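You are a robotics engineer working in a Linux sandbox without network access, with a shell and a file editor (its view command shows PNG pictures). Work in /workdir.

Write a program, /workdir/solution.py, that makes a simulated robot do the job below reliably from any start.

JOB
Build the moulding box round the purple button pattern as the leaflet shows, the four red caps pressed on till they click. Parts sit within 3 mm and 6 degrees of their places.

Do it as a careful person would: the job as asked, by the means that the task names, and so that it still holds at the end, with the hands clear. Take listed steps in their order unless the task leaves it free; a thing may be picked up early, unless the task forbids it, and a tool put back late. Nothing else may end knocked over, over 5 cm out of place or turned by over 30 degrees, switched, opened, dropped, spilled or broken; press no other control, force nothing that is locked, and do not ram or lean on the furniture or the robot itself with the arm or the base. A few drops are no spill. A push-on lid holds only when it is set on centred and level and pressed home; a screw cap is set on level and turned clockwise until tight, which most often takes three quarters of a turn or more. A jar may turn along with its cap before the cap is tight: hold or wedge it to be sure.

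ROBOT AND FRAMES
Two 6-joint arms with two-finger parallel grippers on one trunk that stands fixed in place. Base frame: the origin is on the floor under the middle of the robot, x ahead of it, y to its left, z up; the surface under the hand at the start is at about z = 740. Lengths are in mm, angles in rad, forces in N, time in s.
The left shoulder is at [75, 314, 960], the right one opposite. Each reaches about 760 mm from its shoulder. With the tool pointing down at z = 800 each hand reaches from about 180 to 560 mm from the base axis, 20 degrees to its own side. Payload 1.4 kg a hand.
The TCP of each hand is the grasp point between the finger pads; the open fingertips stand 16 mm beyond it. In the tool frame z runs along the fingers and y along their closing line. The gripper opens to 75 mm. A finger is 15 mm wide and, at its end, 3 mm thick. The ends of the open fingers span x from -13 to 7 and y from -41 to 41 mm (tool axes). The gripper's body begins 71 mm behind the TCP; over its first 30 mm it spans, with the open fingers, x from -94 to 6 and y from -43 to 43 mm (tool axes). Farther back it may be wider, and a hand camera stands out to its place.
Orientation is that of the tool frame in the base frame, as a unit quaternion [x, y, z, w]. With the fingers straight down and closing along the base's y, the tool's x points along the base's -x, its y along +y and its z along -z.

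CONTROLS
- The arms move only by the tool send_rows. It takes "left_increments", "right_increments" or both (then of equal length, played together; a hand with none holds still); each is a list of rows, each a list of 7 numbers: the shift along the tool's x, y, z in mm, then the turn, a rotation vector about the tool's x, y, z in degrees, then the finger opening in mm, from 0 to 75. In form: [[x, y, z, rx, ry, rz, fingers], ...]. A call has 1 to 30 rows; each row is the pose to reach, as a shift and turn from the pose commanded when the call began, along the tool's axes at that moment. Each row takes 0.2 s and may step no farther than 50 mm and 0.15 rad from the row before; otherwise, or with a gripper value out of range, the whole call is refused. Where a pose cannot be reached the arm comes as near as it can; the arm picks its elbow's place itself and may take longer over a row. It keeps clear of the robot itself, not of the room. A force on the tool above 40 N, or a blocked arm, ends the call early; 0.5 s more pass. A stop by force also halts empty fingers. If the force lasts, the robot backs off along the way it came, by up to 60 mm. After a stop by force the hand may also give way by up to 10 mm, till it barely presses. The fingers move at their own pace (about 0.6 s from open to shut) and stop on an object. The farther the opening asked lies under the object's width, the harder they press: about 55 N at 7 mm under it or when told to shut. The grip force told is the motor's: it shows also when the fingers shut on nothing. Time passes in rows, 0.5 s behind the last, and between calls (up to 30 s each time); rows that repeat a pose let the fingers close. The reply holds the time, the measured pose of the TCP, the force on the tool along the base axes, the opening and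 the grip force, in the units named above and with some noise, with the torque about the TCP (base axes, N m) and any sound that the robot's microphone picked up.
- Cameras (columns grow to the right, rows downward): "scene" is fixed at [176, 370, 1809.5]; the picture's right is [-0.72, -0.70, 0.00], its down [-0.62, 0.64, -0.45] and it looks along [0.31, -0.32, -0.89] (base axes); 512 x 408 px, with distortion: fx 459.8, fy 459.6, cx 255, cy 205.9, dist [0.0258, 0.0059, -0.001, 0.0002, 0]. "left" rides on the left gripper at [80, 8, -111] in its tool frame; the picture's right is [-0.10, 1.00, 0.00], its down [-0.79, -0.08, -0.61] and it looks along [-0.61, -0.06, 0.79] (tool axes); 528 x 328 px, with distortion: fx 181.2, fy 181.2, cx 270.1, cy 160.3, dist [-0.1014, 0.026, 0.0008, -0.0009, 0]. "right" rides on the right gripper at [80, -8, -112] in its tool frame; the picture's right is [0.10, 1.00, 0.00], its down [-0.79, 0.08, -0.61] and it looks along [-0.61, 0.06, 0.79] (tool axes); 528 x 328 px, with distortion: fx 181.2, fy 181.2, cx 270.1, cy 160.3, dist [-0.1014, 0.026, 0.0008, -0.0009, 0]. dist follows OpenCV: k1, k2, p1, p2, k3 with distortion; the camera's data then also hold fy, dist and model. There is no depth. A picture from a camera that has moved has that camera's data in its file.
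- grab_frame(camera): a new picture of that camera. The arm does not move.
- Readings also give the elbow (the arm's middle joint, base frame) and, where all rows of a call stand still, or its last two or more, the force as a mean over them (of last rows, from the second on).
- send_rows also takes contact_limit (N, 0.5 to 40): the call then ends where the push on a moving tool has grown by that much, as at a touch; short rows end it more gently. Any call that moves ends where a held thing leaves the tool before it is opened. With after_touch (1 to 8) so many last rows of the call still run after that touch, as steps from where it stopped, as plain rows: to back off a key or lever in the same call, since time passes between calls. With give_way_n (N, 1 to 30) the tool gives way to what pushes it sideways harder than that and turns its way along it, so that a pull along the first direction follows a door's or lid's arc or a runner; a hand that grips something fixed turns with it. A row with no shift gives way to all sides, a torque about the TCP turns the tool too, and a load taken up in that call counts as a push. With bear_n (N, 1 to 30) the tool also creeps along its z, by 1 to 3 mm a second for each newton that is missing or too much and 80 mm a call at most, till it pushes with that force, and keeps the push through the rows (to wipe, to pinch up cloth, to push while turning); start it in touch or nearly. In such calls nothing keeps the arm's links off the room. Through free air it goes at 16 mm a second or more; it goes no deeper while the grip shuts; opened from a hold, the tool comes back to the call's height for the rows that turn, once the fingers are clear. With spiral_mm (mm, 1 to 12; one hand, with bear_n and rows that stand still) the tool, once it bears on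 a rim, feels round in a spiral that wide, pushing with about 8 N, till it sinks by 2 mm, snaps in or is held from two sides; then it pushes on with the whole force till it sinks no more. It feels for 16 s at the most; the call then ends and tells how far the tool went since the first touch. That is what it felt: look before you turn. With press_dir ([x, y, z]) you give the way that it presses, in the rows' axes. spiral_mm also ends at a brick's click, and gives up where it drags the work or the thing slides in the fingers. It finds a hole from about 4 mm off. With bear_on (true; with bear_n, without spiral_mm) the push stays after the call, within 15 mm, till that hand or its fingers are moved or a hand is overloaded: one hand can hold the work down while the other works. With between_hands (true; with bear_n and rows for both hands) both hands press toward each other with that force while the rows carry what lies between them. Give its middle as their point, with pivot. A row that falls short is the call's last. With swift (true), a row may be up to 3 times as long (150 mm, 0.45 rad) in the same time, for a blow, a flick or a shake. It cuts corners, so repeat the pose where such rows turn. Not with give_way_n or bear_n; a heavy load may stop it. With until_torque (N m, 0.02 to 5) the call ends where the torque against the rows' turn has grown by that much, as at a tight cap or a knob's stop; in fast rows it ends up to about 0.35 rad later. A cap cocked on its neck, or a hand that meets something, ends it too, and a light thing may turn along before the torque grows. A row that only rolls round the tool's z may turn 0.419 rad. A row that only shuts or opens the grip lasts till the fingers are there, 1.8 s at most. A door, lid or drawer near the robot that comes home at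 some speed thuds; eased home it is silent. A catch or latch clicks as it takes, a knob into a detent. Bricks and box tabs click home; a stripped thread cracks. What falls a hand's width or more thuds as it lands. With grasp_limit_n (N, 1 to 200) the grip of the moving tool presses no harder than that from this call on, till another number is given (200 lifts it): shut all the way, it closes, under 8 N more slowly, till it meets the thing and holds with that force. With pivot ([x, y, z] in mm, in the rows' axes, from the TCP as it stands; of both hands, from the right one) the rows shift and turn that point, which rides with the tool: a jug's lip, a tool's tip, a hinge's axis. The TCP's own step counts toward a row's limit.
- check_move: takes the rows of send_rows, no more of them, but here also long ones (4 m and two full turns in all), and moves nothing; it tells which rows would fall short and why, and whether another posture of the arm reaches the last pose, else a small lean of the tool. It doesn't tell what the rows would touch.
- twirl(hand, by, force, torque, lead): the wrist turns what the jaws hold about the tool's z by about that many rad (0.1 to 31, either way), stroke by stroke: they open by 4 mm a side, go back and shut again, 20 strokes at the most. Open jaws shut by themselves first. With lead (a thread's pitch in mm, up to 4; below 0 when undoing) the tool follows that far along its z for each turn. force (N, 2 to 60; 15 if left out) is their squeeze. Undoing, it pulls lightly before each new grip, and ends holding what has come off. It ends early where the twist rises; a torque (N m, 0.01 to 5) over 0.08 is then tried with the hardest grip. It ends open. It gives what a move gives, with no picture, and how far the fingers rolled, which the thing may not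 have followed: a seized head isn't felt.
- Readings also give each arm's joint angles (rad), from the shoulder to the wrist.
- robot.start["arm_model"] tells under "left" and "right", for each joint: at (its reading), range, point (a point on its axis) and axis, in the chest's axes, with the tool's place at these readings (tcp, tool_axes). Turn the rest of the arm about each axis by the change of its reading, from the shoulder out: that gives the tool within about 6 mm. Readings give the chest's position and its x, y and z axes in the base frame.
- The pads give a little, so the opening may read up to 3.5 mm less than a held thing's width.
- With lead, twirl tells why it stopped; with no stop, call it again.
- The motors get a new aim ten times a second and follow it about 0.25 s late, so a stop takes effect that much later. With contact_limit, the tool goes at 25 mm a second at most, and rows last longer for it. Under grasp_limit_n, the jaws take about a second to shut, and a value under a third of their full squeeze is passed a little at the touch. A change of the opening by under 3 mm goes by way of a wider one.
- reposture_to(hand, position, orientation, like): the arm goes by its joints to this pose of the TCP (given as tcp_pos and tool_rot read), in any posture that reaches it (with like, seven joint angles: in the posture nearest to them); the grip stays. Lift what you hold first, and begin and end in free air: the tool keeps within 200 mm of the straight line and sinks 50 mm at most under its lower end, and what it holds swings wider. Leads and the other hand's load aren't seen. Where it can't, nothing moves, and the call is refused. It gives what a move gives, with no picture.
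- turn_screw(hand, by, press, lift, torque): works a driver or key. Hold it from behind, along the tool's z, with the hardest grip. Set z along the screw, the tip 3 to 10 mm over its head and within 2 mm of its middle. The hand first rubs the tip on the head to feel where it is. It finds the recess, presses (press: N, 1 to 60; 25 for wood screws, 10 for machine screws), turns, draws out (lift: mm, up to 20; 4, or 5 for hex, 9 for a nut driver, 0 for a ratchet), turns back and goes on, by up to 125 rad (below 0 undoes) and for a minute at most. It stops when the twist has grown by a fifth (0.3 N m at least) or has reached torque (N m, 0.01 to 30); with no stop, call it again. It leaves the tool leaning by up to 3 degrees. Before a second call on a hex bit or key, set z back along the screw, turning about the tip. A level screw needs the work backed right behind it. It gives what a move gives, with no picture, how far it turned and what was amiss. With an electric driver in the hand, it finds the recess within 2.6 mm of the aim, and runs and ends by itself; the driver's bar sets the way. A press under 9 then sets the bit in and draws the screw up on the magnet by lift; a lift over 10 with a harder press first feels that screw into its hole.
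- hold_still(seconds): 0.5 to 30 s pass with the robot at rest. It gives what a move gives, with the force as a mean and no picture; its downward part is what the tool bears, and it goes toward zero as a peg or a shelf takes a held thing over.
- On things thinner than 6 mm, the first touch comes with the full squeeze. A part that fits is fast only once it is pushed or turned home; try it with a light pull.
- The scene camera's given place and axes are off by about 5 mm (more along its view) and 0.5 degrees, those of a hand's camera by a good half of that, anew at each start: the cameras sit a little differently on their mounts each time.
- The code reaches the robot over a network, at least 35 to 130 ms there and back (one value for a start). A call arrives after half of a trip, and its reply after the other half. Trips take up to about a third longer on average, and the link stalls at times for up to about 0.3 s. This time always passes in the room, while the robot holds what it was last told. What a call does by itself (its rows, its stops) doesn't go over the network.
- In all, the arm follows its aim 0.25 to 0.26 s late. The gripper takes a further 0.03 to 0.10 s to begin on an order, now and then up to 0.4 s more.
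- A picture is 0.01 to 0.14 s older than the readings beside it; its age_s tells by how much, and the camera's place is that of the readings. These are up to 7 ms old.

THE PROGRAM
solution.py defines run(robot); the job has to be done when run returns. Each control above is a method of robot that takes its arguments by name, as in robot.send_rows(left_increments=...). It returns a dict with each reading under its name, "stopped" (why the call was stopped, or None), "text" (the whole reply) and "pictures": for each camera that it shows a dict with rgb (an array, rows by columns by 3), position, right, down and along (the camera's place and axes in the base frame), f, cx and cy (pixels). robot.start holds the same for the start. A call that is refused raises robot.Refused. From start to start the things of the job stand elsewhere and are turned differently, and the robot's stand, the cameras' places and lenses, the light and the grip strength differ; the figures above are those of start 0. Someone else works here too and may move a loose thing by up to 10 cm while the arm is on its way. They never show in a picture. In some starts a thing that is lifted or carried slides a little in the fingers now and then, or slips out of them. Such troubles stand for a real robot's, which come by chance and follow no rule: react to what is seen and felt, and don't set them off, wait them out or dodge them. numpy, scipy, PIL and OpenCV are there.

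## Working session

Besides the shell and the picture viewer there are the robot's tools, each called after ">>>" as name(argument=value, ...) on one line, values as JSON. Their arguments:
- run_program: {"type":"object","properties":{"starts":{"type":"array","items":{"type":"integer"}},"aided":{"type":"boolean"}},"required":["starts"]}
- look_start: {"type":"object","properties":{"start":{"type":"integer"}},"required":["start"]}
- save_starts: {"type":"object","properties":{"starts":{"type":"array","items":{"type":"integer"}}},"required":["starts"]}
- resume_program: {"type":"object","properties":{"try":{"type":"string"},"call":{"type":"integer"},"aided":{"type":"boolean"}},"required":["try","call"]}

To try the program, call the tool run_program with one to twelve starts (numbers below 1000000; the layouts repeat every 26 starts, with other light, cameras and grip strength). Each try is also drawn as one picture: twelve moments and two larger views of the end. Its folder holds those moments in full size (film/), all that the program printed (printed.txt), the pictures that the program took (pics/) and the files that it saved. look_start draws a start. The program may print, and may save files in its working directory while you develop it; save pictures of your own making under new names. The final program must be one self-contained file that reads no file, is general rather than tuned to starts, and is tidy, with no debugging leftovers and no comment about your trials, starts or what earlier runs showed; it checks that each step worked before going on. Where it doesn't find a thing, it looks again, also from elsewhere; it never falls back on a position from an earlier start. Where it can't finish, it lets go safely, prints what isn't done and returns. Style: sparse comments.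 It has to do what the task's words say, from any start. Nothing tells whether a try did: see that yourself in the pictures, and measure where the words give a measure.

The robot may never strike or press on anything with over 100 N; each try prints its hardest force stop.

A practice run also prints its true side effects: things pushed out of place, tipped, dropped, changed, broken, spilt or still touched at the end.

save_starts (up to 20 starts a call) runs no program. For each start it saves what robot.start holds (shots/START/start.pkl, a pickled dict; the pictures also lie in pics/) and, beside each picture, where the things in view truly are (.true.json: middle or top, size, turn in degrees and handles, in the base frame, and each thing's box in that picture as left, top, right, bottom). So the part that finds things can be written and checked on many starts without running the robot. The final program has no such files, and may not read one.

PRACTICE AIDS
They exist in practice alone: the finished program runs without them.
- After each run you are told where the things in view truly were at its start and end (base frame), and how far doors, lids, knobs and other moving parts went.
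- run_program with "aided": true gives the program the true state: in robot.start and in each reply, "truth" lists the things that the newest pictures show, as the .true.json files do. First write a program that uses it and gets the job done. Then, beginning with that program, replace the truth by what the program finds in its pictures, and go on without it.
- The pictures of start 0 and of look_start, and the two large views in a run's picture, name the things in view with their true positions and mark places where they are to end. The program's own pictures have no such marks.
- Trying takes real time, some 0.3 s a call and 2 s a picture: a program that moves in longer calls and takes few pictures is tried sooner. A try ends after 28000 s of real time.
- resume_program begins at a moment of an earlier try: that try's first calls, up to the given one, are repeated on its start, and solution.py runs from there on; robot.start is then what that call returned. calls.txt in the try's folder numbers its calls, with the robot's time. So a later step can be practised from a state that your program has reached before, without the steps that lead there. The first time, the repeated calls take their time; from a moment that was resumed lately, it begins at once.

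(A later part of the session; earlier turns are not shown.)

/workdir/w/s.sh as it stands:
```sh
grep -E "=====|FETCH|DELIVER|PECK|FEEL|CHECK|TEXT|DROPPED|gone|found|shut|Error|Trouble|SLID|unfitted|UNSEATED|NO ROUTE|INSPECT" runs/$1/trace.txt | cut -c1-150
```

>>> run_program(starts=[26,27,30,32,33,37,44,45,48,49,51,41])

```text
start 26: the program ran to its end; ended at 1846 s after 1193 calls; force stops 0; side effects: none; picture: runs/019_start26/film.png
truly, at the start (base frame, mm): purple button pattern middle [369.0, 282.0, 758.0], turned 179.0 degrees; green locating cone middle [517.0, 275.0, 759.0], turned -149.0 degrees; notched mould wall middle [545.0, 275.0, 773.0], turned -90.0 degrees; short mould wall middle [425.0, 275.0, 773.0], turned -90.0 degrees; green locating cone middle [322.0, 135.0, 759.0], turned -106.0 degrees; notched mould wall middle [605.0, 275.0, 773.0], turned -90.0 degrees; short mould wall middle [485.0, 275.0, 773.0], turned -90.0 degrees; grey sprue bridge middle [370.0, -242.0, 759.0], turned -23.0 degrees; yellow sprue pin middle [521.0, -179.0, 784.0], turned -17.0 degrees; red post cap middle [569.0, -320.0, 756.0], turned -137.0 degrees; red post cap middle [323.0, 30.0, 756.0], turned -59.0 degrees; red post cap middle [605.0, -122.0, 756.0], turned -31.0 degrees; red post cap middle [351.0, -27.0, 756.0], turned -139.0 degrees; slotted mould base middle [515.0, 30.0, 786.0], turned -90.0 degrees; mould work board middle [580.0, 30.0, 757.0], turned -90.0 degrees
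truly, at the end (base frame, mm): purple button pattern middle [517.0, 29.0, 773.0], turned -90.0 degrees; green locating cone middle [516.0, -24.0, 779.0], turned 153.0 degrees; notched mould wall middle [568.0, 29.0, 793.0], turned -90.0 degrees; short mould wall middle [516.0, 98.0, 793.0], turned 0.0 degrees; green locating cone middle [516.0, 83.0, 779.0], turned 129.0 degrees; notched mould wall middle [464.0, 30.0, 793.0], turned 90.0 degrees; short mould wall middle [516.0, -38.0, 793.0], turned 180.0 degrees; grey sprue bridge middle [517.0, 29.0, 815.0], turned -90.0 degrees; yellow sprue pin middle [517.0, 29.0, 816.0], turned 32.0 degrees; red post cap middle [464.0, -38.0, 824.0], turned 110.0 degrees; red post cap middle [568.0, 98.0, 824.0], turned -104.0 degrees; red post cap middle [464.0, 98.0, 824.0], turned 11.0 degrees; red post cap middle [568.0, -38.0, 824.0], turned -68.0 degrees
The moulding box is built.
cpu 366 calls 1193

start 27: the program ran to its end; ended at 255 s after 67 calls; force stops 0; side effects: none; picture: runs/019_start27/film.png
truly, at the start (base frame, mm): purple button pattern middle [439.0, 219.0, 758.0], turned -3.0 degrees; green locating cone middle [487.0, -52.0, 759.0], turned -178.0 degrees; notched mould wall middle [645.0, 325.0, 773.0], turned -90.0 degrees; short mould wall middle [525.0, 325.0, 773.0], turned -90.0 degrees; green locating cone middle [460.0, -266.0, 759.0], turned 65.0 degrees; notched mould wall middle [705.0, 325.0, 773.0], turned -90.0 degrees; short mould wall middle [585.0, 325.0, 773.0], turned -90.0 degrees; grey sprue bridge middle [660.0, -293.0, 756.0], turned -115.0 degrees; yellow sprue pin middle [473.0, 115.0, 784.0], turned -47.0 degrees; red post cap middle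 [423.0, -137.0, 756.0], turned -174.0 degrees; red post cap middle [554.0, -78.0, 756.0], turned 75.0 degrees; red post cap middle [614.0, -186.0, 756.0], turned -90.0 degrees; red post cap middle [511.0, -279.0, 756.0], turned 93.0 degrees; slotted mould base middle [615.0, 80.0, 786.0], turned -90.0 degrees; mould work board middle [680.0, 80.0, 757.0], turned -90.0 degrees
truly, at the end (base frame, mm): purple button pattern middle [439.0, 219.0, 758.0], turned -3.0 degrees; green locating cone middle [487.0, -52.0, 759.0], turned -178.0 degrees; notched mould wall middle [645.0, 325.0, 773.0], turned -90.0 degrees; short mould wall middle [525.0, 325.0, 773.0], turned -90.0 degrees; green locating cone middle [460.0, -266.0, 759.0], turned 65.0 degrees; notched mould wall middle [705.0, 325.0, 773.0], turned -90.0 degrees; short mould wall middle [585.0, 325.0, 773.0], turned -90.0 degrees; grey sprue bridge middle [660.0, -293.0, 756.0], turned -115.0 degrees; yellow sprue pin middle [473.0, 115.0, 784.0], turned -47.0 degrees; red post cap middle [423.0, -137.0, 756.0], turned -174.0 degrees; red post cap middle [554.0, -78.0, 756.0], turned 75.0 degrees; red post cap middle [614.0, -186.0, 756.0], turned -90.0 degrees; red post cap middle [511.0, -279.0, 756.0], turned 93.0 degrees
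Stopped: the pattern would not go into its place
Not done: pattern, cone, cone, notched wall, notched wall, short wall, short wall, cap, cap, cap, cap, bridge, pin
cpu 128 calls 67

start 30: the program ran to its end; ended at 2104 s after 1449 calls; force stops 0; side effects: none; picture: runs/019_start30/film.png
truly, at the start (base frame, mm): purple button pattern middle [415.0, -20.0, 758.0], turned -90.0 degrees; green locating cone middle [691.0, 267.0, 759.0], turned -113.0 degrees; notched mould wall middle [595.0, 225.0, 773.0], turned -90.0 degrees; short mould wall middle [475.0, 225.0, 773.0], turned -90.0 degrees; green locating cone middle [423.0, -285.0, 759.0], turned -65.0 degrees; notched mould wall middle [655.0, 225.0, 773.0], turned -90.0 degrees; short mould wall middle [535.0, 225.0, 773.0], turned -90.0 degrees; grey sprue bridge middle [570.0, -308.0, 759.0], turned 111.0 degrees; yellow sprue pin middle [349.0, -53.0, 775.0], turned 153.0 degrees; red post cap middle [706.0, -289.0, 756.0], turned 170.0 degrees; red post cap middle [677.0, -369.0, 756.0], turned -56.0 degrees; red post cap middle [404.0, -198.0, 756.0], turned 138.0 degrees; red post cap middle [427.0, -143.0, 756.0], turned 140.0 degrees; slotted mould base middle [565.0, -20.0, 786.0], turned -90.0 degrees; mould work board middle [630.0, -20.0, 757.0], turned -90.0 degrees
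truly, at the end (base frame, mm): purple button pattern middle [566.0, -20.0, 773.0], turned -90.0 degrees; green locating cone middle [693.0, 267.0, 759.0], turned -113.0 degrees; notched mould wall middle [596.0, 225.0, 773.0], turned -90.0 degrees; short mould wall middle [474.0, 225.0, 773.0], turned -90.0 degrees; green locating cone middle [566.0, 34.0, 779.0], turned -19.0 degrees; notched mould wall middle [657.0, 220.0, 773.0], turned -90.0 degrees; short mould wall middle [534.0, 224.0, 773.0], turned -90.0 degrees; grey sprue bridge middle [571.0, -308.0, 759.0], turned 111.0 degrees; red post cap middle [707.0, -289.0, 756.0], turned 170.0 degrees; red post cap middle [678.0, -369.0, 756.0], turned -56.0 degrees; red post cap middle [405.0, -198.0, 756.0], turned 138.0 degrees; red post cap middle [428.0, -143.0, 756.0], turned 140.0 degrees
Stopped: the cone would not go into its place
Not done: cone, notched wall, notched wall, short wall, short wall, cap, cap, cap, cap, bridge, pin
cpu 341 calls 1449

start 32: the program ran to its end; ended at 1342 s after 875 calls; force stops 0; side effects: none; picture: runs/019_start32/film.png
truly, at the start (base frame, mm): purple button pattern middle [463.0, 287.0, 758.0], turned -3.0 degrees; green locating cone middle [439.0, 108.0, 759.0], turned 90.0 degrees; notched mould wall middle [645.0, 325.0, 773.0], turned -90.0 degrees; short mould wall middle [525.0, 325.0, 773.0], turned -90.0 degrees; green locating cone middle [542.0, -201.0, 759.0], turned 94.0 degrees; notched mould wall middle [705.0, 325.0, 773.0], turned -90.0 degrees; short mould wall middle [585.0, 325.0, 773.0], turned -90.0 degrees; grey sprue bridge middle [546.0, -287.0, 755.0], turned 152.0 degrees; yellow sprue pin middle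 [624.0, -224.0, 784.0], turned 173.0 degrees; red post cap middle [406.0, 54.0, 753.0], turned 88.0 degrees; red post cap middle [435.0, -275.0, 756.0], turned -115.0 degrees; red post cap middle [656.0, -297.0, 753.0], turned -151.0 degrees; red post cap middle [483.0, 107.0, 756.0], turned -143.0 degrees; slotted mould base middle [615.0, 80.0, 786.0], turned -90.0 degrees
truly, at the end (base frame, mm): purple button pattern middle [615.0, 80.0, 773.0], turned -90.0 degrees; green locating cone middle [615.0, 133.0, 779.0], turned 44.0 degrees; notched mould wall middle [668.0, 80.0, 793.0], turned -90.0 degrees; short mould wall middle [615.0, 12.0, 793.0], turned -180.0 degrees; green locating cone middle [615.0, 27.0, 779.0], turned 136.0 degrees; notched mould wall middle [564.0, 80.0, 793.0], turned -90.0 degrees; short mould wall middle [615.0, 148.0, 793.0], turned -180.0 degrees; grey sprue bridge middle [616.0, 81.0, 815.0], turned 90.0 degrees; yellow sprue pin middle [617.0, 82.0, 816.0], turned -163.0 degrees; red post cap middle [563.0, 148.0, 824.0], turned -3.0 degrees; red post cap middle [563.0, 12.0, 824.0], turned -86.0 degrees; red post cap middle [667.0, 12.0, 824.0], turned -68.0 degrees; red post cap middle [667.0, 148.0, 824.0], turned -145.0 degrees
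The moulding box is built.
cpu 279 calls 875

start 33: the program ran to its end; ended at 1188 s after 672 calls; force stops 0; side effects: none; picture: runs/019_start33/film.png
truly, at the start (base frame, mm): purple button pattern middle [343.0, 101.0, 758.0], turned 135.0 degrees; green locating cone middle [385.0, -136.0, 759.0], turned 179.0 degrees; notched mould wall middle [545.0, 275.0, 773.0], turned -90.0 degrees; short mould wall middle [425.0, 275.0, 773.0], turned -90.0 degrees; green locating cone middle [305.0, 174.0, 751.0], turned 130.0 degrees; notched mould wall middle [605.0, 275.0, 773.0], turned -90.0 degrees; short mould wall middle [485.0, 275.0, 773.0], turned -90.0 degrees; grey sprue bridge middle [597.0, -339.0, 756.0], turned -122.0 degrees; yellow sprue pin middle [659.0, -253.0, 784.0], turned -160.0 degrees; red post cap middle [385.0, -214.0, 756.0], turned 165.0 degrees; red post cap middle [526.0, -122.0, 756.0], turned -142.0 degrees; red post cap middle [463.0, -350.0, 752.0], turned -161.0 degrees; red post cap middle [303.0, -104.0, 752.0], turned -44.0 degrees; slotted mould base middle [515.0, 30.0, 786.0], turned -90.0 degrees; mould work board middle [580.0, 30.0, 757.0], turned -90.0 degrees
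truly, at the end (base frame, mm): purple button pattern middle [515.0, 29.0, 773.0], turned -90.0 degrees; green locating cone middle [515.0, 83.0, 779.0], turned 32.0 degrees; notched mould wall middle [545.0, 275.0, 773.0], turned -90.0 degrees; short mould wall middle [425.0, 275.0, 773.0], turned -90.0 degrees; green locating cone middle [305.0, 174.0, 751.0], turned 125.0 degrees; notched mould wall middle [605.0, 275.0, 773.0], turned -90.0 degrees; short mould wall middle [485.0, 275.0, 773.0], turned -90.0 degrees; grey sprue bridge middle [597.0, -340.0, 756.0], turned -122.0 degrees; yellow sprue pin middle [659.0, -253.0, 784.0], turned -160.0 degrees; red post cap middle [385.0, -214.0, 756.0], turned 165.0 degrees; red post cap middle [526.0, -122.0, 756.0], turned -142.0 degrees; red post cap middle [463.0, -350.0, 752.0], turned -160.0 degrees; red post cap middle [303.0, -104.0, 752.0], turned -45.0 degrees
Stopped: the cone would not go into its place
Not done: cone, notched wall, notched wall, short wall, short wall, cap, cap, cap, cap, bridge, pin
cpu 327 calls 672

start 37: the program ran to its end; ended at 848 s after 483 calls; force stops 0; side effects: none; picture: runs/019_start37/film.png
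truly, at the start (base frame, mm): purple button pattern middle [315.0, -20.0, 758.0], turned -90.0 degrees; green locating cone middle [253.0, -147.0, 750.0], turned -173.0 degrees; notched mould wall middle [495.0, 225.0, 773.0], turned -90.0 degrees; short mould wall middle [375.0, 225.0, 773.0], turned -90.0 degrees; green locating cone middle [456.0, -215.0, 759.0], turned -134.0 degrees; notched mould wall middle [555.0, 225.0, 773.0], turned -90.0 degrees; short mould wall middle [435.0, 225.0, 773.0], turned -90.0 degrees; grey sprue bridge middle [498.0, -339.0, 757.0], turned 6.0 degrees; yellow sprue pin middle [344.0, -384.0, 784.0], turned -14.0 degrees; red post cap middle [563.0, -188.0, 756.0], turned -64.0 degrees; red post cap middle [390.0, -369.0, 756.0], turned -171.0 degrees; red post cap middle [298.0, -158.0, 756.0], turned -75.0 degrees; red post cap middle [569.0, -329.0, 756.0], turned 80.0 degrees; slotted mould base middle [465.0, -20.0, 786.0], turned -90.0 degrees; mould work board middle [530.0, -20.0, 757.0], turned -90.0 degrees; mould leaflet middle [694.0, -20.0, 882.0], turned -90.0 degrees
truly, at the end (base frame, mm): purple button pattern middle [465.0, -20.0, 773.0], turned -90.0 degrees; green locating cone middle [465.0, -74.0, 779.0], turned 103.0 degrees; notched mould wall middle [517.0, -20.0, 793.0], turned -90.0 degrees; short mould wall middle [466.0, -88.0, 793.0], turned 0.0 degrees; green locating cone middle [465.0, 34.0, 779.0], turned -41.0 degrees; notched mould wall middle [413.0, -20.0, 793.0], turned 90.0 degrees; short mould wall middle [466.0, 48.0, 793.0], turned -180.0 degrees; grey sprue bridge middle [464.0, -21.0, 815.0], turned 90.0 degrees; yellow sprue pin middle [464.0, -21.0, 816.0], turned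 -103.0 degrees; red post cap middle [413.0, -88.0, 824.0], turned 124.0 degrees; red post cap middle [517.0, -88.0, 824.0], turned 146.0 degrees; red post cap middle [517.0, 48.0, 824.0], turned 2.0 degrees; red post cap middle [413.0, 48.0, 824.0], turned 122.0 degrees
The moulding box is built.
cpu 201 calls 483

start 44: the program ran to its end; ended at 1650 s after 996 calls; force stops 0; side effects: none; picture: runs/019_start44/film.png
truly, at the start (base frame, mm): purple button pattern middle [452.0, 155.0, 758.0], turned 18.0 degrees; green locating cone middle [512.0, 245.0, 759.0], turned -9.0 degrees; notched mould wall middle [645.0, 175.0, 773.0], turned -90.0 degrees; short mould wall middle [525.0, 175.0, 773.0], turned -90.0 degrees; green locating cone middle [504.0, -63.0, 759.0], turned -115.0 degrees; notched mould wall middle [705.0, 175.0, 773.0], turned -90.0 degrees; short mould wall middle [585.0, 175.0, 773.0], turned -90.0 degrees; grey sprue bridge middle [703.0, -460.0, 755.0], turned 21.0 degrees; yellow sprue pin middle [492.0, -310.0, 784.0], turned 57.0 degrees; red post cap middle [551.0, -378.0, 756.0], turned 6.0 degrees; red post cap middle [537.0, -212.0, 756.0], turned -167.0 degrees; red post cap middle [702.0, -318.0, 756.0], turned -40.0 degrees; red post cap middle [409.0, -245.0, 753.0], turned 8.0 degrees; slotted mould base middle [615.0, -70.0, 786.0], turned -90.0 degrees; mould work board middle [680.0, -70.0, 757.0], turned -90.0 degrees
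truly, at the end (base frame, mm): purple button pattern middle [615.0, -70.0, 773.0], turned -90.0 degrees; green locating cone middle [614.0, -123.0, 779.0], turned -124.0 degrees; notched mould wall middle [667.0, -70.0, 793.0], turned -90.0 degrees; short mould wall middle [615.0, -137.0, 793.0], turned -180.0 degrees; notched mould wall middle [563.0, -70.0, 793.0], turned -90.0 degrees; short mould wall middle [615.0, -2.0, 793.0], turned 0.0 degrees; grey sprue bridge middle [616.0, -70.0, 816.0], turned 90.0 degrees; yellow sprue pin middle [617.0, -71.0, 815.0], turned 67.0 degrees; red post cap middle [667.0, -138.0, 824.0], turned 86.0 degrees; red post cap middle [667.0, -2.0, 824.0], turned -130.0 degrees; red post cap middle [563.0, -1.0, 824.0], turned -45.0 degrees; red post cap middle [563.0, -137.0, 824.0], turned -107.0 degrees
The moulding box is built.
cpu 374 calls 996

start 45: the program ran to its end; ended at 4168 s after 2745 calls; force stops 2, the hardest at 40 N; side effects: none; picture: runs/019_start45/film.png
truly, at the start (base frame, mm): purple button pattern middle [420.0, -5.0, 758.0], turned -148.0 degrees; green locating cone middle [508.0, 303.0, 759.0], turned -106.0 degrees; notched mould wall middle [595.0, 325.0, 773.0], turned -90.0 degrees; short mould wall middle [475.0, 325.0, 773.0], turned -90.0 degrees; green locating cone middle [417.0, 301.0, 759.0], turned -164.0 degrees; notched mould wall middle [655.0, 325.0, 773.0], turned -90.0 degrees; short mould wall middle [535.0, 325.0, 773.0], turned -90.0 degrees; grey sprue bridge middle [689.0, -250.0, 757.0], turned 157.0 degrees; yellow sprue pin middle [667.0, -93.0, 784.0], turned -173.0 degrees; red post cap middle [546.0, -169.0, 756.0], turned -127.0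 degrees; red post cap middle [506.0, -59.0, 756.0], turned 63.0 degrees; red post cap middle [461.0, -263.0, 756.0], turned 26.0 degrees; red post cap middle [357.0, -139.0, 753.0], turned 5.0 degrees; slotted mould base middle [565.0, 80.0, 786.0], turned -90.0 degrees; mould work board middle [630.0, 80.0, 757.0], turned -90.0 degrees
truly, at the end (base frame, mm): purple button pattern middle [567.0, 80.0, 773.0], turned -90.0 degrees; green locating cone middle [514.0, 291.0, 759.0], turned -111.0 degrees; notched mould wall middle [597.0, 326.0, 773.0], turned -90.0 degrees; short mould wall middle [471.0, 423.0, 752.0], turned -99.0 degrees; green locating cone middle [567.0, 134.0, 779.0], turned -158.0 degrees; notched mould wall middle [657.0, 325.0, 773.0], turned -90.0 degrees; short mould wall middle [537.0, 345.0, 773.0], turned -90.0 degrees; grey sprue bridge middle [690.0, -256.0, 757.0], turned 155.0 degrees; yellow sprue pin middle [668.0, -93.0, 784.0], turned -173.0 degrees; red post cap middle [547.0, -168.0, 756.0], turned -127.0 degrees; red post cap middle [507.0, -58.0, 756.0], turned 63.0 degrees; red post cap middle [462.0, -262.0, 756.0], turned 26.0 degrees; red post cap middle [347.0, -138.0, 747.0], turned 10.0 degrees
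Stopped: the cone would not go into its place
Not done: cone, notched wall, notched wall, short wall, short wall, cap, cap, cap, cap, bridge, pin
cpu 585 calls 2745

start 48: the program ran to its end; ended at 4246 s after 3256 calls; force stops 5, the hardest at 40 N; side effects: none; picture: runs/019_start48/film.png
truly, at the start (base frame, mm): purple button pattern middle [414.0, 273.0, 758.0], turned -8.0 degrees; green locating cone middle [622.0, 375.0, 759.0], turned 22.0 degrees; notched mould wall middle [595.0, 375.0, 773.0], turned -90.0 degrees; short mould wall middle [475.0, 375.0, 773.0], turned -90.0 degrees; green locating cone middle [425.0, -287.0, 748.0], turned 166.0 degrees; notched mould wall middle [655.0, 375.0, 773.0], turned -90.0 degrees; short mould wall middle [535.0, 375.0, 773.0], turned -90.0 degrees; grey sprue bridge middle [564.0, -68.0, 759.0], turned 163.0 degrees; yellow sprue pin middle [376.0, -194.0, 784.0], turned 76.0 degrees; red post cap middle [463.0, -95.0, 756.0], turned -95.0 degrees; red post cap middle [670.0, -207.0, 756.0], turned -110.0 degrees; red post cap middle [416.0, -2.0, 756.0], turned 155.0 degrees; red post cap middle [456.0, -195.0, 756.0], turned -136.0 degrees
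truly, at the end (base frame, mm): purple button pattern middle [566.0, 131.0, 773.0], turned -90.0 degrees; green locating cone middle [566.0, 184.0, 779.0], turned -44.0 degrees; notched mould wall middle [470.0, 329.0, 783.0], turned -90.0 degrees; short mould wall middle [476.0, 381.0, 773.0], turned -90.0 degrees; green locating cone middle [422.0, -287.0, 748.0], turned 168.0 degrees; notched mould wall middle [658.0, 377.0, 773.0], turned -90.0 degrees; short mould wall middle [535.0, 380.0, 773.0], turned -90.0 degrees; grey sprue bridge middle [565.0, -67.0, 759.0], turned 163.0 degrees; yellow sprue pin middle [377.0, -193.0, 784.0], turned 76.0 degrees; red post cap middle [464.0, -94.0, 756.0], turned -95.0 degrees; red post cap middle [671.0, -206.0, 756.0], turned -110.0 degrees; red post cap middle [417.0, -1.0, 756.0], turned 155.0 degrees; red post cap middle [460.0, -192.0, 756.0], turned -135.0 degrees
Stopped: there is no room to set the pin down
Not done: cone, notched wall, notched wall, short wall, short wall, cap, cap, cap, cap, bridge, pin
cpu 421 calls 3256

start 49: the program ran to its end; ended at 4134 s after 2710 calls; force stops 1, the hardest at 40 N; side effects: none; picture: runs/019_start49/film.png
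truly, at the start (base frame, mm): purple button pattern middle [385.0, -32.0, 758.0], turned -135.0 degrees; green locating cone middle [505.0, 219.0, 759.0], turned 126.0 degrees; notched mould wall middle [595.0, 225.0, 773.0], turned -90.0 degrees; short mould wall middle [475.0, 225.0, 773.0], turned -90.0 degrees; green locating cone middle [577.0, -152.0, 759.0], turned -17.0 degrees; notched mould wall middle [655.0, 225.0, 773.0], turned -90.0 degrees; short mould wall middle [535.0, 225.0, 773.0], turned -90.0 degrees; grey sprue bridge middle [501.0, -313.0, 759.0], turned -106.0 degrees; yellow sprue pin middle [451.0, -151.0, 784.0], turned -178.0 degrees; red post cap middle [559.0, -194.0, 756.0], turned -102.0 degrees; red post cap middle [608.0, -380.0, 756.0], turned 91.0 degrees; red post cap middle [463.0, -203.0, 756.0], turned 2.0 degrees; red post cap middle [415.0, -423.0, 747.0], turned -53.0 degrees
truly, at the end (base frame, mm): purple button pattern middle [571.0, -21.0, 773.0], turned -91.0 degrees; green locating cone middle [571.0, -75.0, 779.0], turned 83.0 degrees; notched mould wall middle [623.0, -22.0, 793.0], turned -90.0 degrees; short mould wall middle [480.0, 273.0, 773.0], turned -90.0 degrees; green locating cone middle [572.0, 33.0, 779.0], turned -26.0 degrees; notched mould wall middle [636.0, 225.0, 759.0], turned -90.0 degrees; short mould wall middle [541.0, 178.0, 773.0], turned -92.0 degrees; grey sprue bridge middle [505.0, -313.0, 759.0], turned -107.0 degrees; yellow sprue pin middle [456.0, -151.0, 784.0], turned -178.0 degrees; red post cap middle [563.0, -194.0, 756.0], turned -102.0 degrees; red post cap middle [611.0, -381.0, 756.0], turned 91.0 degrees; red post cap middle [467.0, -203.0, 756.0], turned 2.0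 degrees; red post cap middle [415.0, -423.0, 747.0], turned -53.0 degrees
Stopped: the notched wall would not go into its place
Not done: notched wall, short wall, short wall, cap, cap, cap, cap, bridge, pin
cpu 695 calls 2710

start 51: the program ran to its end; ended at 872 s after 533 calls; force stops 0; side effects: none; picture: runs/019_start51/film.png
truly, at the start (base frame, mm): purple button pattern middle [405.0, 136.0, 758.0], turned -15.0 degrees; green locating cone middle [444.0, -182.0, 759.0], turned -35.0 degrees; notched mould wall middle [595.0, 225.0, 773.0], turned -90.0 degrees; short mould wall middle [475.0, 225.0, 773.0], turned -90.0 degrees; green locating cone middle [556.0, 123.0, 759.0], turned 169.0 degrees; notched mould wall middle [655.0, 225.0, 773.0], turned -90.0 degrees; short mould wall middle [535.0, 225.0, 773.0], turned -90.0 degrees; grey sprue bridge middle [703.0, -343.0, 757.0], turned -172.0 degrees; yellow sprue pin middle [390.0, -303.0, 784.0], turned -100.0 degrees; red post cap middle [514.0, -371.0, 756.0], turned 102.0 degrees; red post cap middle [629.0, -264.0, 756.0], turned 67.0 degrees; red post cap middle [636.0, -387.0, 756.0], turned -171.0 degrees; red post cap middle [443.0, -267.0, 756.0], turned 47.0 degrees
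truly, at the end (base frame, mm): purple button pattern middle [565.0, -20.0, 773.0], turned -90.0 degrees; green locating cone middle [566.0, -73.0, 779.0], turned 139.0 degrees; notched mould wall middle [617.0, -20.0, 793.0], turned -90.0 degrees; short mould wall middle [565.0, -88.0, 793.0], turned 0.0 degrees; green locating cone middle [566.0, 33.0, 779.0], turned 117.0 degrees; notched mould wall middle [513.0, -20.0, 793.0], turned -90.0 degrees; short mould wall middle [566.0, 49.0, 793.0], turned 0.0 degrees; grey sprue bridge middle [566.0, -20.0, 816.0], turned -90.0 degrees; yellow sprue pin middle [566.0, -20.0, 816.0], turned -72.0 degrees; red post cap middle [513.0, 48.0, 824.0], turned 144.0 degrees; red post cap middle [513.0, -88.0, 824.0], turned 93.0 degrees; red post cap middle [617.0, 48.0, 824.0], turned -84.0 degrees; red post cap middle [617.0, -88.0, 824.0], turned 114.0 degrees
The moulding box is built.
cpu 207 calls 533

start 41: the program ran to its end; ended at 921 s after 502 calls; force stops 0; side effects: none; picture: runs/019_start41/film.png
truly, at the start (base frame, mm): purple button pattern middle [286.0, 188.0, 758.0], turned -63.0 degrees; green locating cone middle [313.0, 39.0, 759.0], turned 147.0 degrees; notched mould wall middle [495.0, 275.0, 773.0], turned -90.0 degrees; short mould wall middle [375.0, 275.0, 773.0], turned -90.0 degrees; green locating cone middle [407.0, 165.0, 759.0], turned -157.0 degrees; notched mould wall middle [555.0, 275.0, 773.0], turned -90.0 degrees; short mould wall middle [435.0, 275.0, 773.0], turned -90.0 degrees; grey sprue bridge middle [295.0, -83.0, 759.0], turned 155.0 degrees; yellow sprue pin middle [520.0, -291.0, 784.0], turned -97.0 degrees; red post cap middle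 [413.0, -116.0, 756.0], turned -172.0 degrees; red post cap middle [468.0, -286.0, 756.0], turned 177.0 degrees; red post cap middle [441.0, -234.0, 756.0], turned 18.0 degrees; red post cap middle [481.0, -346.0, 753.0], turned -22.0 degrees; slotted mould base middle [465.0, 30.0, 786.0], turned -90.0 degrees; mould work board middle [530.0, 30.0, 757.0], turned -90.0 degrees; mould leaflet middle [694.0, 30.0, 882.0], turned -90.0 degrees
truly, at the end (base frame, mm): purple button pattern middle [465.0, 30.0, 773.0], turned -90.0 degrees; green locating cone middle [465.0, -23.0, 779.0], turned -83.0 degrees; notched mould wall middle [517.0, 29.0, 793.0], turned -90.0 degrees; short mould wall middle [465.0, -38.0, 793.0], turned 0.0 degrees; short mould wall middle [465.0, 98.0, 793.0], turned 180.0 degrees; grey sprue bridge middle [464.0, 29.0, 816.0], turned -90.0 degrees; yellow sprue pin middle [465.0, 30.0, 815.0], turned -59.0 degrees; red post cap middle [517.0, 98.0, 824.0], turned -108.0 degrees; red post cap middle [413.0, -38.0, 824.0], turned 35.0 degrees; red post cap middle [413.0, 98.0, 824.0], turned 53.0 degrees; red post cap middle [517.0, -38.0, 824.0], turned 45.0 degrees
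The moulding box is built.
cpu 221 calls 502
```

```bash
cd /workdir; sh w/s.sh 019_start27 | cut -c1-130; echo; sh w/s.sh 019_start33 | cut -c1-130 | sed -n '10,200p' | grep -v "^.*found"
```

```text
[26 59s] found cone [-127.65 -131.77   10.01] 0.00
[26 59s] found cone [-154.48 -345.55   10.01] 0.00
[26 59s] found cap [-191.63 -216.42    7.01] 0.00
[26 59s] found cap [ -60.4  -157.68    7.01] 0.00
[26 59s] found cap [-103.07 -359.26    7.01] 0.00
[26 59s] found cap [  -0.03 -265.79    7.01] 0.00
[26 59s] found pin [-142.13   34.94   52.01] 0.00
[26 59s] found pattern [-174.    139.78    8.01] 0.00
[26 59s] found bridge [  48.93 -378.47    8.41] 4.09
[26 59s] ===== pattern
[26 59s] FETCH pattern left 13.80 [-174.    139.78    8.01] lean 48.00 opening 72 rise 22.45
[29 81s] found pattern [-182.37  143.86    7.87] 1.38
[29 81s] FETCH pattern left 15.53 [-182.37  143.86    7.87] lean 54.97 opening 61 rise 33.73
[31 92s] found pattern [-180.32  137.47    7.97] 1.37
[31 92s] FETCH pattern left 29.28 [-180.32  137.47    7.97] lean 42.91 opening 72 rise 26.58
[33 101s] found pattern [-181.01  140.51    8.01] 0.00
[33 101s] FETCH pattern right 30.48 [-181.01  140.51    8.01] lean 48.78 opening 72 rise 29.10
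[38 126s] FETCH pattern right 29.83 [-187.46  140.43    8.25] lean 52.43 opening 72 rise 35.96
[40 133s] FETCH pattern left 31.65 [-175.92  139.79    8.02] lean 30.01 opening 72 rise 24.42
[45 158s] FETCH pattern left 17.00 [-175.61  139.21    7.97] lean 47.92 opening 72 rise 22.58
[47 169s] found pattern [-181.19  144.98    8.01] 0.00
[47 169s] FETCH pattern left 16.75 [-181.19  144.98    8.01] lean 36.07 opening 72 rise 24.14
[49 179s] FETCH pattern left 20.05 [-175.62  139.21    8.03] lean 47.94 opening 72 rise 22.54
[51 191s] found pattern [-182.97  140.83    8.01] 0.00
[51 191s] FETCH pattern left 22.07 [-182.97  140.83    8.01] lean 37.18 opening 61 rise 28.14
[53 201s] found pattern [-180.17  139.8     8.01] 0.00
[53 201s] FETCH pattern left 22.69 [-180.17  139.8     8.01] lean 30.09 opening 72 rise 24.00
[57 214s] shut inf 72.10 54
[60 218s] FETCH pattern left 20.27 [-181.68  139.6     7.94] lean 54.79 opening 61 rise 33.17
[62 227s] FETCH pattern left 26.03 [-185.53  139.62    8.32] lean 51.00 opening 72 rise 27.95
[64 236s] FETCH pattern left 23.13 [-176.37  139.46    8.02] lean 47.97 opening 72 rise 22.52
[66 246s] found pattern [-181.81  138.52    8.01] 0.00
    raise Trouble(f"the {name} would not go into its place")
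<run_path>.Trouble: the pattern would not go into its place

[25 58s] ===== pattern
[25 58s] FETCH pattern right 4.83 [-171.43   71.08    8.01] lean 30.00 opening 72 rise 22.31
[39 101s] shut 0.46 52.80 54
[42 104s] DELIVER True [ 0.    0.   17.18] tilt 4.00 lean 29.86 depth 4.66
[84 160s] PECK 0 0 read [-0.46 -0.62 -2.5 ]
[87 163s] FEEL [ 0.31 -0.08 -5.19  0.43  0.44 -0.01] read [-0.18 -0.19 -5.87]
[91 168s] CHECK pattern 0.99 1.00 96 [ 0.48 -0.15  0.37] [-0.36 -0.31 -0.15 -0.17 -0.33 -0.01]
[91 168s] ===== cone
[91 168s] FETCH cone left 1.48 [-129.49 -165.88   10.01] lean 12.00 opening 34 rise 28.31
[105 212s] shut 0.73 14.70 16
[108 214s] DELIVER True [-0. 54. 20.] tilt 0.00 lean 11.95 depth 6.80
[114 234s] SLID [ 0.39  2.17 -5.44 -2.33  0.35  0.01]
[119 241s] PECK 0 0 read [-2.04  0.69 -4.83]
[122 244s] FEEL [-1.32 -2.75 -5.47 -2.26  1.07 -0.7 ] read [-1.03 -2.41 -5.06]
[126 249s] CHECK cone 0.79 0.75 24 [ 2.37 -4.94  0.48] [-1.94 -1.36 -4.94 -0.01 -0.48  0.06]
[129 259s] CHECK cone 0.59 0.43 56 [ 3.63 -2.68  1.15] [-2.7  -2.43 -2.68  0.41 -1.07  0.32]
[129 259s] UNSEATED 0.65 0.27
[129 259s] FETCH cone left 1.78 [-2.7  51.57 27.32] lean 5.50 opening 34 rise 28.17
[132 282s] FETCH cone left 1.99 [-4.91 51.17 30.01] lean 24.00 opening 26 rise 29.10
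[139 308s] shut 0.69 14.70 16
[140 308s] SLID [-0.14 -2.34  3.22 -4.14  0.41 -0.04]
[142 311s] DELIVER True [ 0. 54. 20.] tilt 0.00 lean 20.06 depth 6.80
[155 324s] PECK 0 0 read [-0.43 -0.7  -0.83]
[158 328s] FEEL [ 0.02 -4.28 -4.71 -0.61  0.43 -1.29] read [ 0.45 -4.31 -4.75]
[165 336s] PECK 0 0.80 read [-0.44 -2.36 -2.16]
[168 339s] SLID [-0.03 -0.4   0.38 -1.91  0.33  0.02]
[168 339s] FEEL [-0.45 -5.63 -4.39 -2.62  1.12 -0.27] read [-0.22 -4.98 -4.34]
[178 351s] PECK 0 -0.80 read [-2.62 -1.19 -2.  ]
[181 354s] FEEL [-1.03 -5.11 -4.46 -1.44  0.53 -1.3 ] read [-1.24 -4.67 -4.93]
[188 362s] PECK 1.50 0 read [-2.34 -3.84 -4.18]
[191 366s] FEEL [-0.93 -5.5  -4.29 -1.78  0.95 -0.52] read [-1.18 -5.95 -4.78]
[209 384s] PECK -1.50 0 read [0.13 1.33 0.13]
[212 387s] FEEL [-0.17 -4.23 -4.42 -1.17  0.41 -1.31] read [-0.19 -3.86 -4.43]
[221 397s] PECK 0 1.70 read [-1.57 -3.56 -5.58]
[223 398s] FEEL [-0.94 -4.27 -4.43 -0.9   1.17 -1.07] read [-1.4  -4.25 -4.7 ]
[233 408s] PECK 0 -1.70 read [-3.89 -2.22 -2.48]
[236 412s] FEEL [-2.93 -5.95 -3.5  -1.84  0.95 -1.15] read [-3.22 -6.03 -3.75]
[249 426s] PECK 3 0 read [-2.47 -4.74 -5.28]
[252 429s] FEEL [-1.05 -5.51 -4.46 -0.95  0.54 -1.92] read [-2.02 -6.77 -5.19]
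[261 439s] PECK -3 0 read [ 0.23  1.57 -0.17]
[264 442s] FEEL [ 1.42  1.15  1.07 -0.46  0.77 -0.9 ] read [ 0.1  -1.4   0.22]
[265 445s] DELIVER True [ 0.   54.   21.37] tilt 10.00 lean 28.23 depth 6.80
[273 455s] PECK 0 0 read [-1.63 -2.15 -2.72]
[276 458s] FEEL [-0.27 -5.24 -4.79 -1.58  0.61 -0.35] read [-0.72 -5.64 -4.79]
[285 469s] PECK 0 0.80 read [-1.39 -2.9  -3.34]
[288 472s] FEEL [-0.15 -5.87 -4.82 -1.67  0.64 -1.54] read [-0.55 -6.02 -5.06]
[295 480s] PECK 0 -0.80 read [-3.1  -2.85 -2.76]
[298 484s] FEEL [-0.09 -6.01 -4.72 -2.34  0.48  0.11] read [-0.81 -6.16 -4.83]
[312 497s] PECK 1.50 0 read [-3.02 -3.52 -2.74]
[315 500s] FEEL [-1.21 -7.95 -4.34 -3.11  0.45 -0.67] read [-1.49 -7.9  -4.02]
[326 512s] PECK -1.50 0 read [-0.6  -1.86 -1.76]
[329 515s] FEEL [-0.22 -4.75 -4.6  -2.01  0.96  0.02] read [-0.57 -5.25 -4.06]
[341 528s] PECK 0 1.70 read [-1.22 -4.67 -5.56]
[343 529s] FEEL [-0.34 -4.95 -4.71 -1.45  0.74 -1.58] read [-0.9  -4.95 -4.9 ]
[354 542s] PECK 0 -1.70 read [-2.66 -0.12 -1.75]
[357 545s] FEEL [-0.49 -5.37 -4.76 -1.87  0.64 -1.77] read [-1.27 -5.73 -5.26]
[370 558s] PECK 3 0 read [-3.67 -4.9  -3.49]
[373 562s] FEEL [-2.81 -8.01 -4.23 -2.13  1.01 -0.6 ] read [-3.6  -8.88 -4.09]
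[387 578s] PECK -3 0 read [-0.05  0.49 -1.  ]
[390 582s] FEEL [ 0.01 -2.92 -2.14 -3.11  1.39 -1.28] read [-0.73 -4.5  -1.62]
[391 584s] DELIVER True [-0.   54.   21.37] tilt 10.00 lean 8.11 depth 6.80
[403 599s] PECK 0 0 read [-3.07 -2.96 -4.76]
[406 602s] FEEL [-3.06 -4.45 -4.74 -1.14  1.95 -1.48] read [-4.05 -6.08 -4.6 ]
[424 620s] PECK 0 0.80 read [-1.59 -2.94 -4.9 ]
[427 623s] FEEL [-1.14 -4.13 -5.32 -1.68  1.17 -0.7 ] read [-2.46 -6.19 -5.46]
[437 634s] PECK 0 -0.80 read [-3.31 -2.83 -5.73]
[439 635s] FEEL [-2.99 -4.45 -4.73 -1.64  1.57 -0.6 ] read [-2.68 -3.48 -4.8 ]
[450 648s] PECK 1.50 0 read [-3.44 -3.15 -5.51]
[452 648s] FEEL [-3.02 -4.32 -4.84  0.56  1.15 -1.83] read [-3.27 -4.06 -5.73]
[466 663s] PECK -1.50 0 read [-0.05  0.06 -0.62]
[469 666s] FEEL [-1.51 -4.21 -5.   -0.58  0.82 -0.21] read [-1.78 -4.3  -4.62]
[480 678s] PECK 0 1.70 read [-1.32 -2.85 -5.6 ]
[482 679s] FEEL [-0.86 -4.13 -5.17  0.    1.17 -1.91] read [-1.08 -3.82 -5.53]
[494 692s] PECK 0 -1.70 read [-4.69 -2.26 -5.3 ]
[497 695s] FEEL [-4.45 -4.43 -4.87 -0.94  1.64 -1.85] read [-5.27 -6.14 -5.26]
[507 706s] PECK 3 0 read [-2.94 -3.61 -5.52]
[509 707s] FEEL [-2.15 -4.41 -4.99 -0.57  1.25 -1.49] read [-2.2  -4.11 -5.41]
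[523 722s] PECK -3 0 read [ 0.51  2.13 -0.22]
[526 725s] FEEL [ 0.62  0.81 -0.34  0.11  0.56  0.15] read [-0.42 -1.7   0.11]
[527 728s] DELIVER False [-170.  335.    0.] tilt 0.00 lean 18.39 depth 0
[531 739s]   unfitted 0.00 0
[535 744s]   unfitted 0.00 0
[540 750s] FETCH cone left 1.74 [-172.02  335.14   10.  ] lean 29.97 opening 34 rise 29.23
[543 772s] gone cap [-129.27 -244.02    7.01] 0.25 0.54
[543 772s] gone cap [ -52.14 -378.93    3.06] 0.07 0.78
[555 788s] shut 0.98 14.60 16
[558 791s] DELIVER True [-0. 54. 20.] tilt 0.00 lean 29.37 depth 6.80
[568 806s] SLID [ -0.08   3.65   1.08 -13.79  -0.34  -0.23]
[587 828s] PECK 0 0 read [-0.34  0.07 -4.34]
[590 831s] FEEL [ 0.03  0.22 -3.12 -0.27 -0.86  0.81] read [-0.16  0.04 -3.66]
[591 833s] DELIVER True [-0.   54.   20.69] tilt 5.00 lean 20.77 depth 6.79
[593 836s] SLID [ 0.02 -2.84 -1.71  4.53  0.2  -0.03]
[593 836s] DELIVER True [-0. 54. 20.] tilt 0.00 lean 20.16 depth 6.80
[601 847s] PECK 0 0 read [-0.11 -0.85 -6.42]
[603 848s] FEEL [ 0.12 -1.28 -5.54  0.27  1.05 -0.37] read [ 0.01 -0.57 -6.01]
[607 852s] CHECK cone 1.00 0.98 58 [0.42 0.94 2.22] [-0.37  0.2   0.94  2.13 -0.61  0.19]
[607 852s] ===== cone
[608 852s] FETCH cone right 7.62 [-210.72  144.21   -0.62] lean 48.01 opening 34 rise 27.21
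[613 876s] TEXT right hand out of reach, approached as far as the arm can: row 6 (row 6: the arm would meet the robot's body; shor
[614 876s] FETCH cone left 14.70 [-210.72  144.21   -0.62] lean 42.01 opening 34 rise 27.26
[618 900s] TEXT left hand out of reach, approached as far as the arm can: row 21 (row 21: the arm would meet the robot's body; sho
[619 901s] FETCH cone right 15.62 [-210.72  144.21   -0.62] lean 48.01 opening 34 rise 27.21
[623 925s] TEXT right hand out of reach, approached as far as the arm can: row 6 (row 6: the arm would meet the robot's body; shor
[624 926s] FETCH cone left 22.73 [-210.72  144.21   -0.62] lean 42.01 opening 34 rise 27.26
[628 951s] TEXT left hand out of reach, approached as far as the arm can: row 21 (row 21: the arm would meet the robot's body; sho
[629 952s] FETCH cone right 23.62 [-210.72  144.21   -0.62] lean 48.01 opening 34 rise 27.21
[633 977s] TEXT right hand out of reach, approached as far as the arm can: row 6 (row 6: the arm would meet the robot's body; shor
[634 978s] FETCH cone right 25.89 [-210.72  144.21   -0.62] lean 36.02 opening 23 rise 27.28
[635 990s] TEXT right hand out of reach, approached as far as the arm can: row 5 (row 5: the arm would meet the robot's body; shor
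[636 990s] FETCH cone left 30.69 [-210.72  144.21   -0.62] lean 42.01 opening 34 rise 27.26
[640 1015s] TEXT left hand out of reach, approached as far as the arm can: row 21 (row 21: the arm would meet the robot's body; sh
[641 1016s] FETCH cone right 31.62 [-210.72  144.21   -0.62] lean 48.01 opening 34 rise 27.21
[645 1041s] TEXT right hand out of reach, approached as far as the arm can: row 6 (row 6: the arm would meet the robot's body; sho
[646 1042s] FETCH cone right 33.89 [-210.72  144.21   -0.62] lean 36.02 opening 23 rise 27.28
[647 1055s] TEXT right hand out of reach, approached as far as the arm can: row 5 (row 5: the arm would meet the robot's body; sho
[648 1056s] FETCH cone left 38.69 [-210.72  144.21   -0.62] lean 42.01 opening 34 rise 27.26
[652 1082s] TEXT left hand out of reach, approached as far as the arm can: row 21 (row 21: the arm would meet the robot's body; sh
[653 1082s] FETCH cone right 39.62 [-210.72  144.21   -0.62] lean 48.01 opening 34 rise 27.21
[657 1109s] TEXT right hand out of reach, approached as far as the arm can: row 6 (row 6: the arm would meet the robot's body; sho
[658 1110s] FETCH cone right 41.91 [-210.72  144.21   -0.62] lean 36.02 opening 23 rise 27.28
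[659 1123s] TEXT right hand out of reach, approached as far as the arm can: row 5 (row 5: the arm would meet the robot's body; sho
[660 1123s] FETCH cone left 46.70 [-210.72  144.21   -0.62] lean 42.01 opening 34 rise 27.26
[664 1149s] TEXT left hand out of reach, approached as far as the arm can: row 21 (row 21: the arm would meet the robot's body; sh
[665 1150s] FETCH cone right 47.62 [-210.72  144.21   -0.62] lean 48.01 opening 34 rise 27.21
[669 1178s] TEXT right hand out of reach, approached as far as the arm can: row 6 (row 6: the arm would meet the robot's body; sho
    raise Trouble(f"the {name} would not go into its place")
<run_path>.Trouble: the cone would not go into its place
```

```bash
cd /workdir; ls; wc -l src/*; ls runs | tail -30; df -h . | tail -1
```

```text
__pycache__
pics
runs
shots
solution.py
src
start0
w
   202 src/1_geom.py
   169 src/2_shapes.py
   139 src/3_kit.py
   348 src/4_vision.py
   235 src/5_bench.py
   317 src/6_arm.py
   146 src/7_cell.py
   213 src/8_plan.py
   334 src/9_job.py
    50 src/x_log.py
  2153 total
015_start5
015_start9
016_start11
017_start10
017_start11
017_start13
017_start14
017_start16
017_start17
017_start2
017_start20
017_start21
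017_start3
017_start5
017_start9
018_start12
018_start22
018_start3
019_start26
019_start27
019_start30
019_start32
019_start33
019_start37
019_start41
019_start44
019_start45
019_start48
019_start49
019_start51
/dev/vda        252G  6.3G   75G   8% /
```

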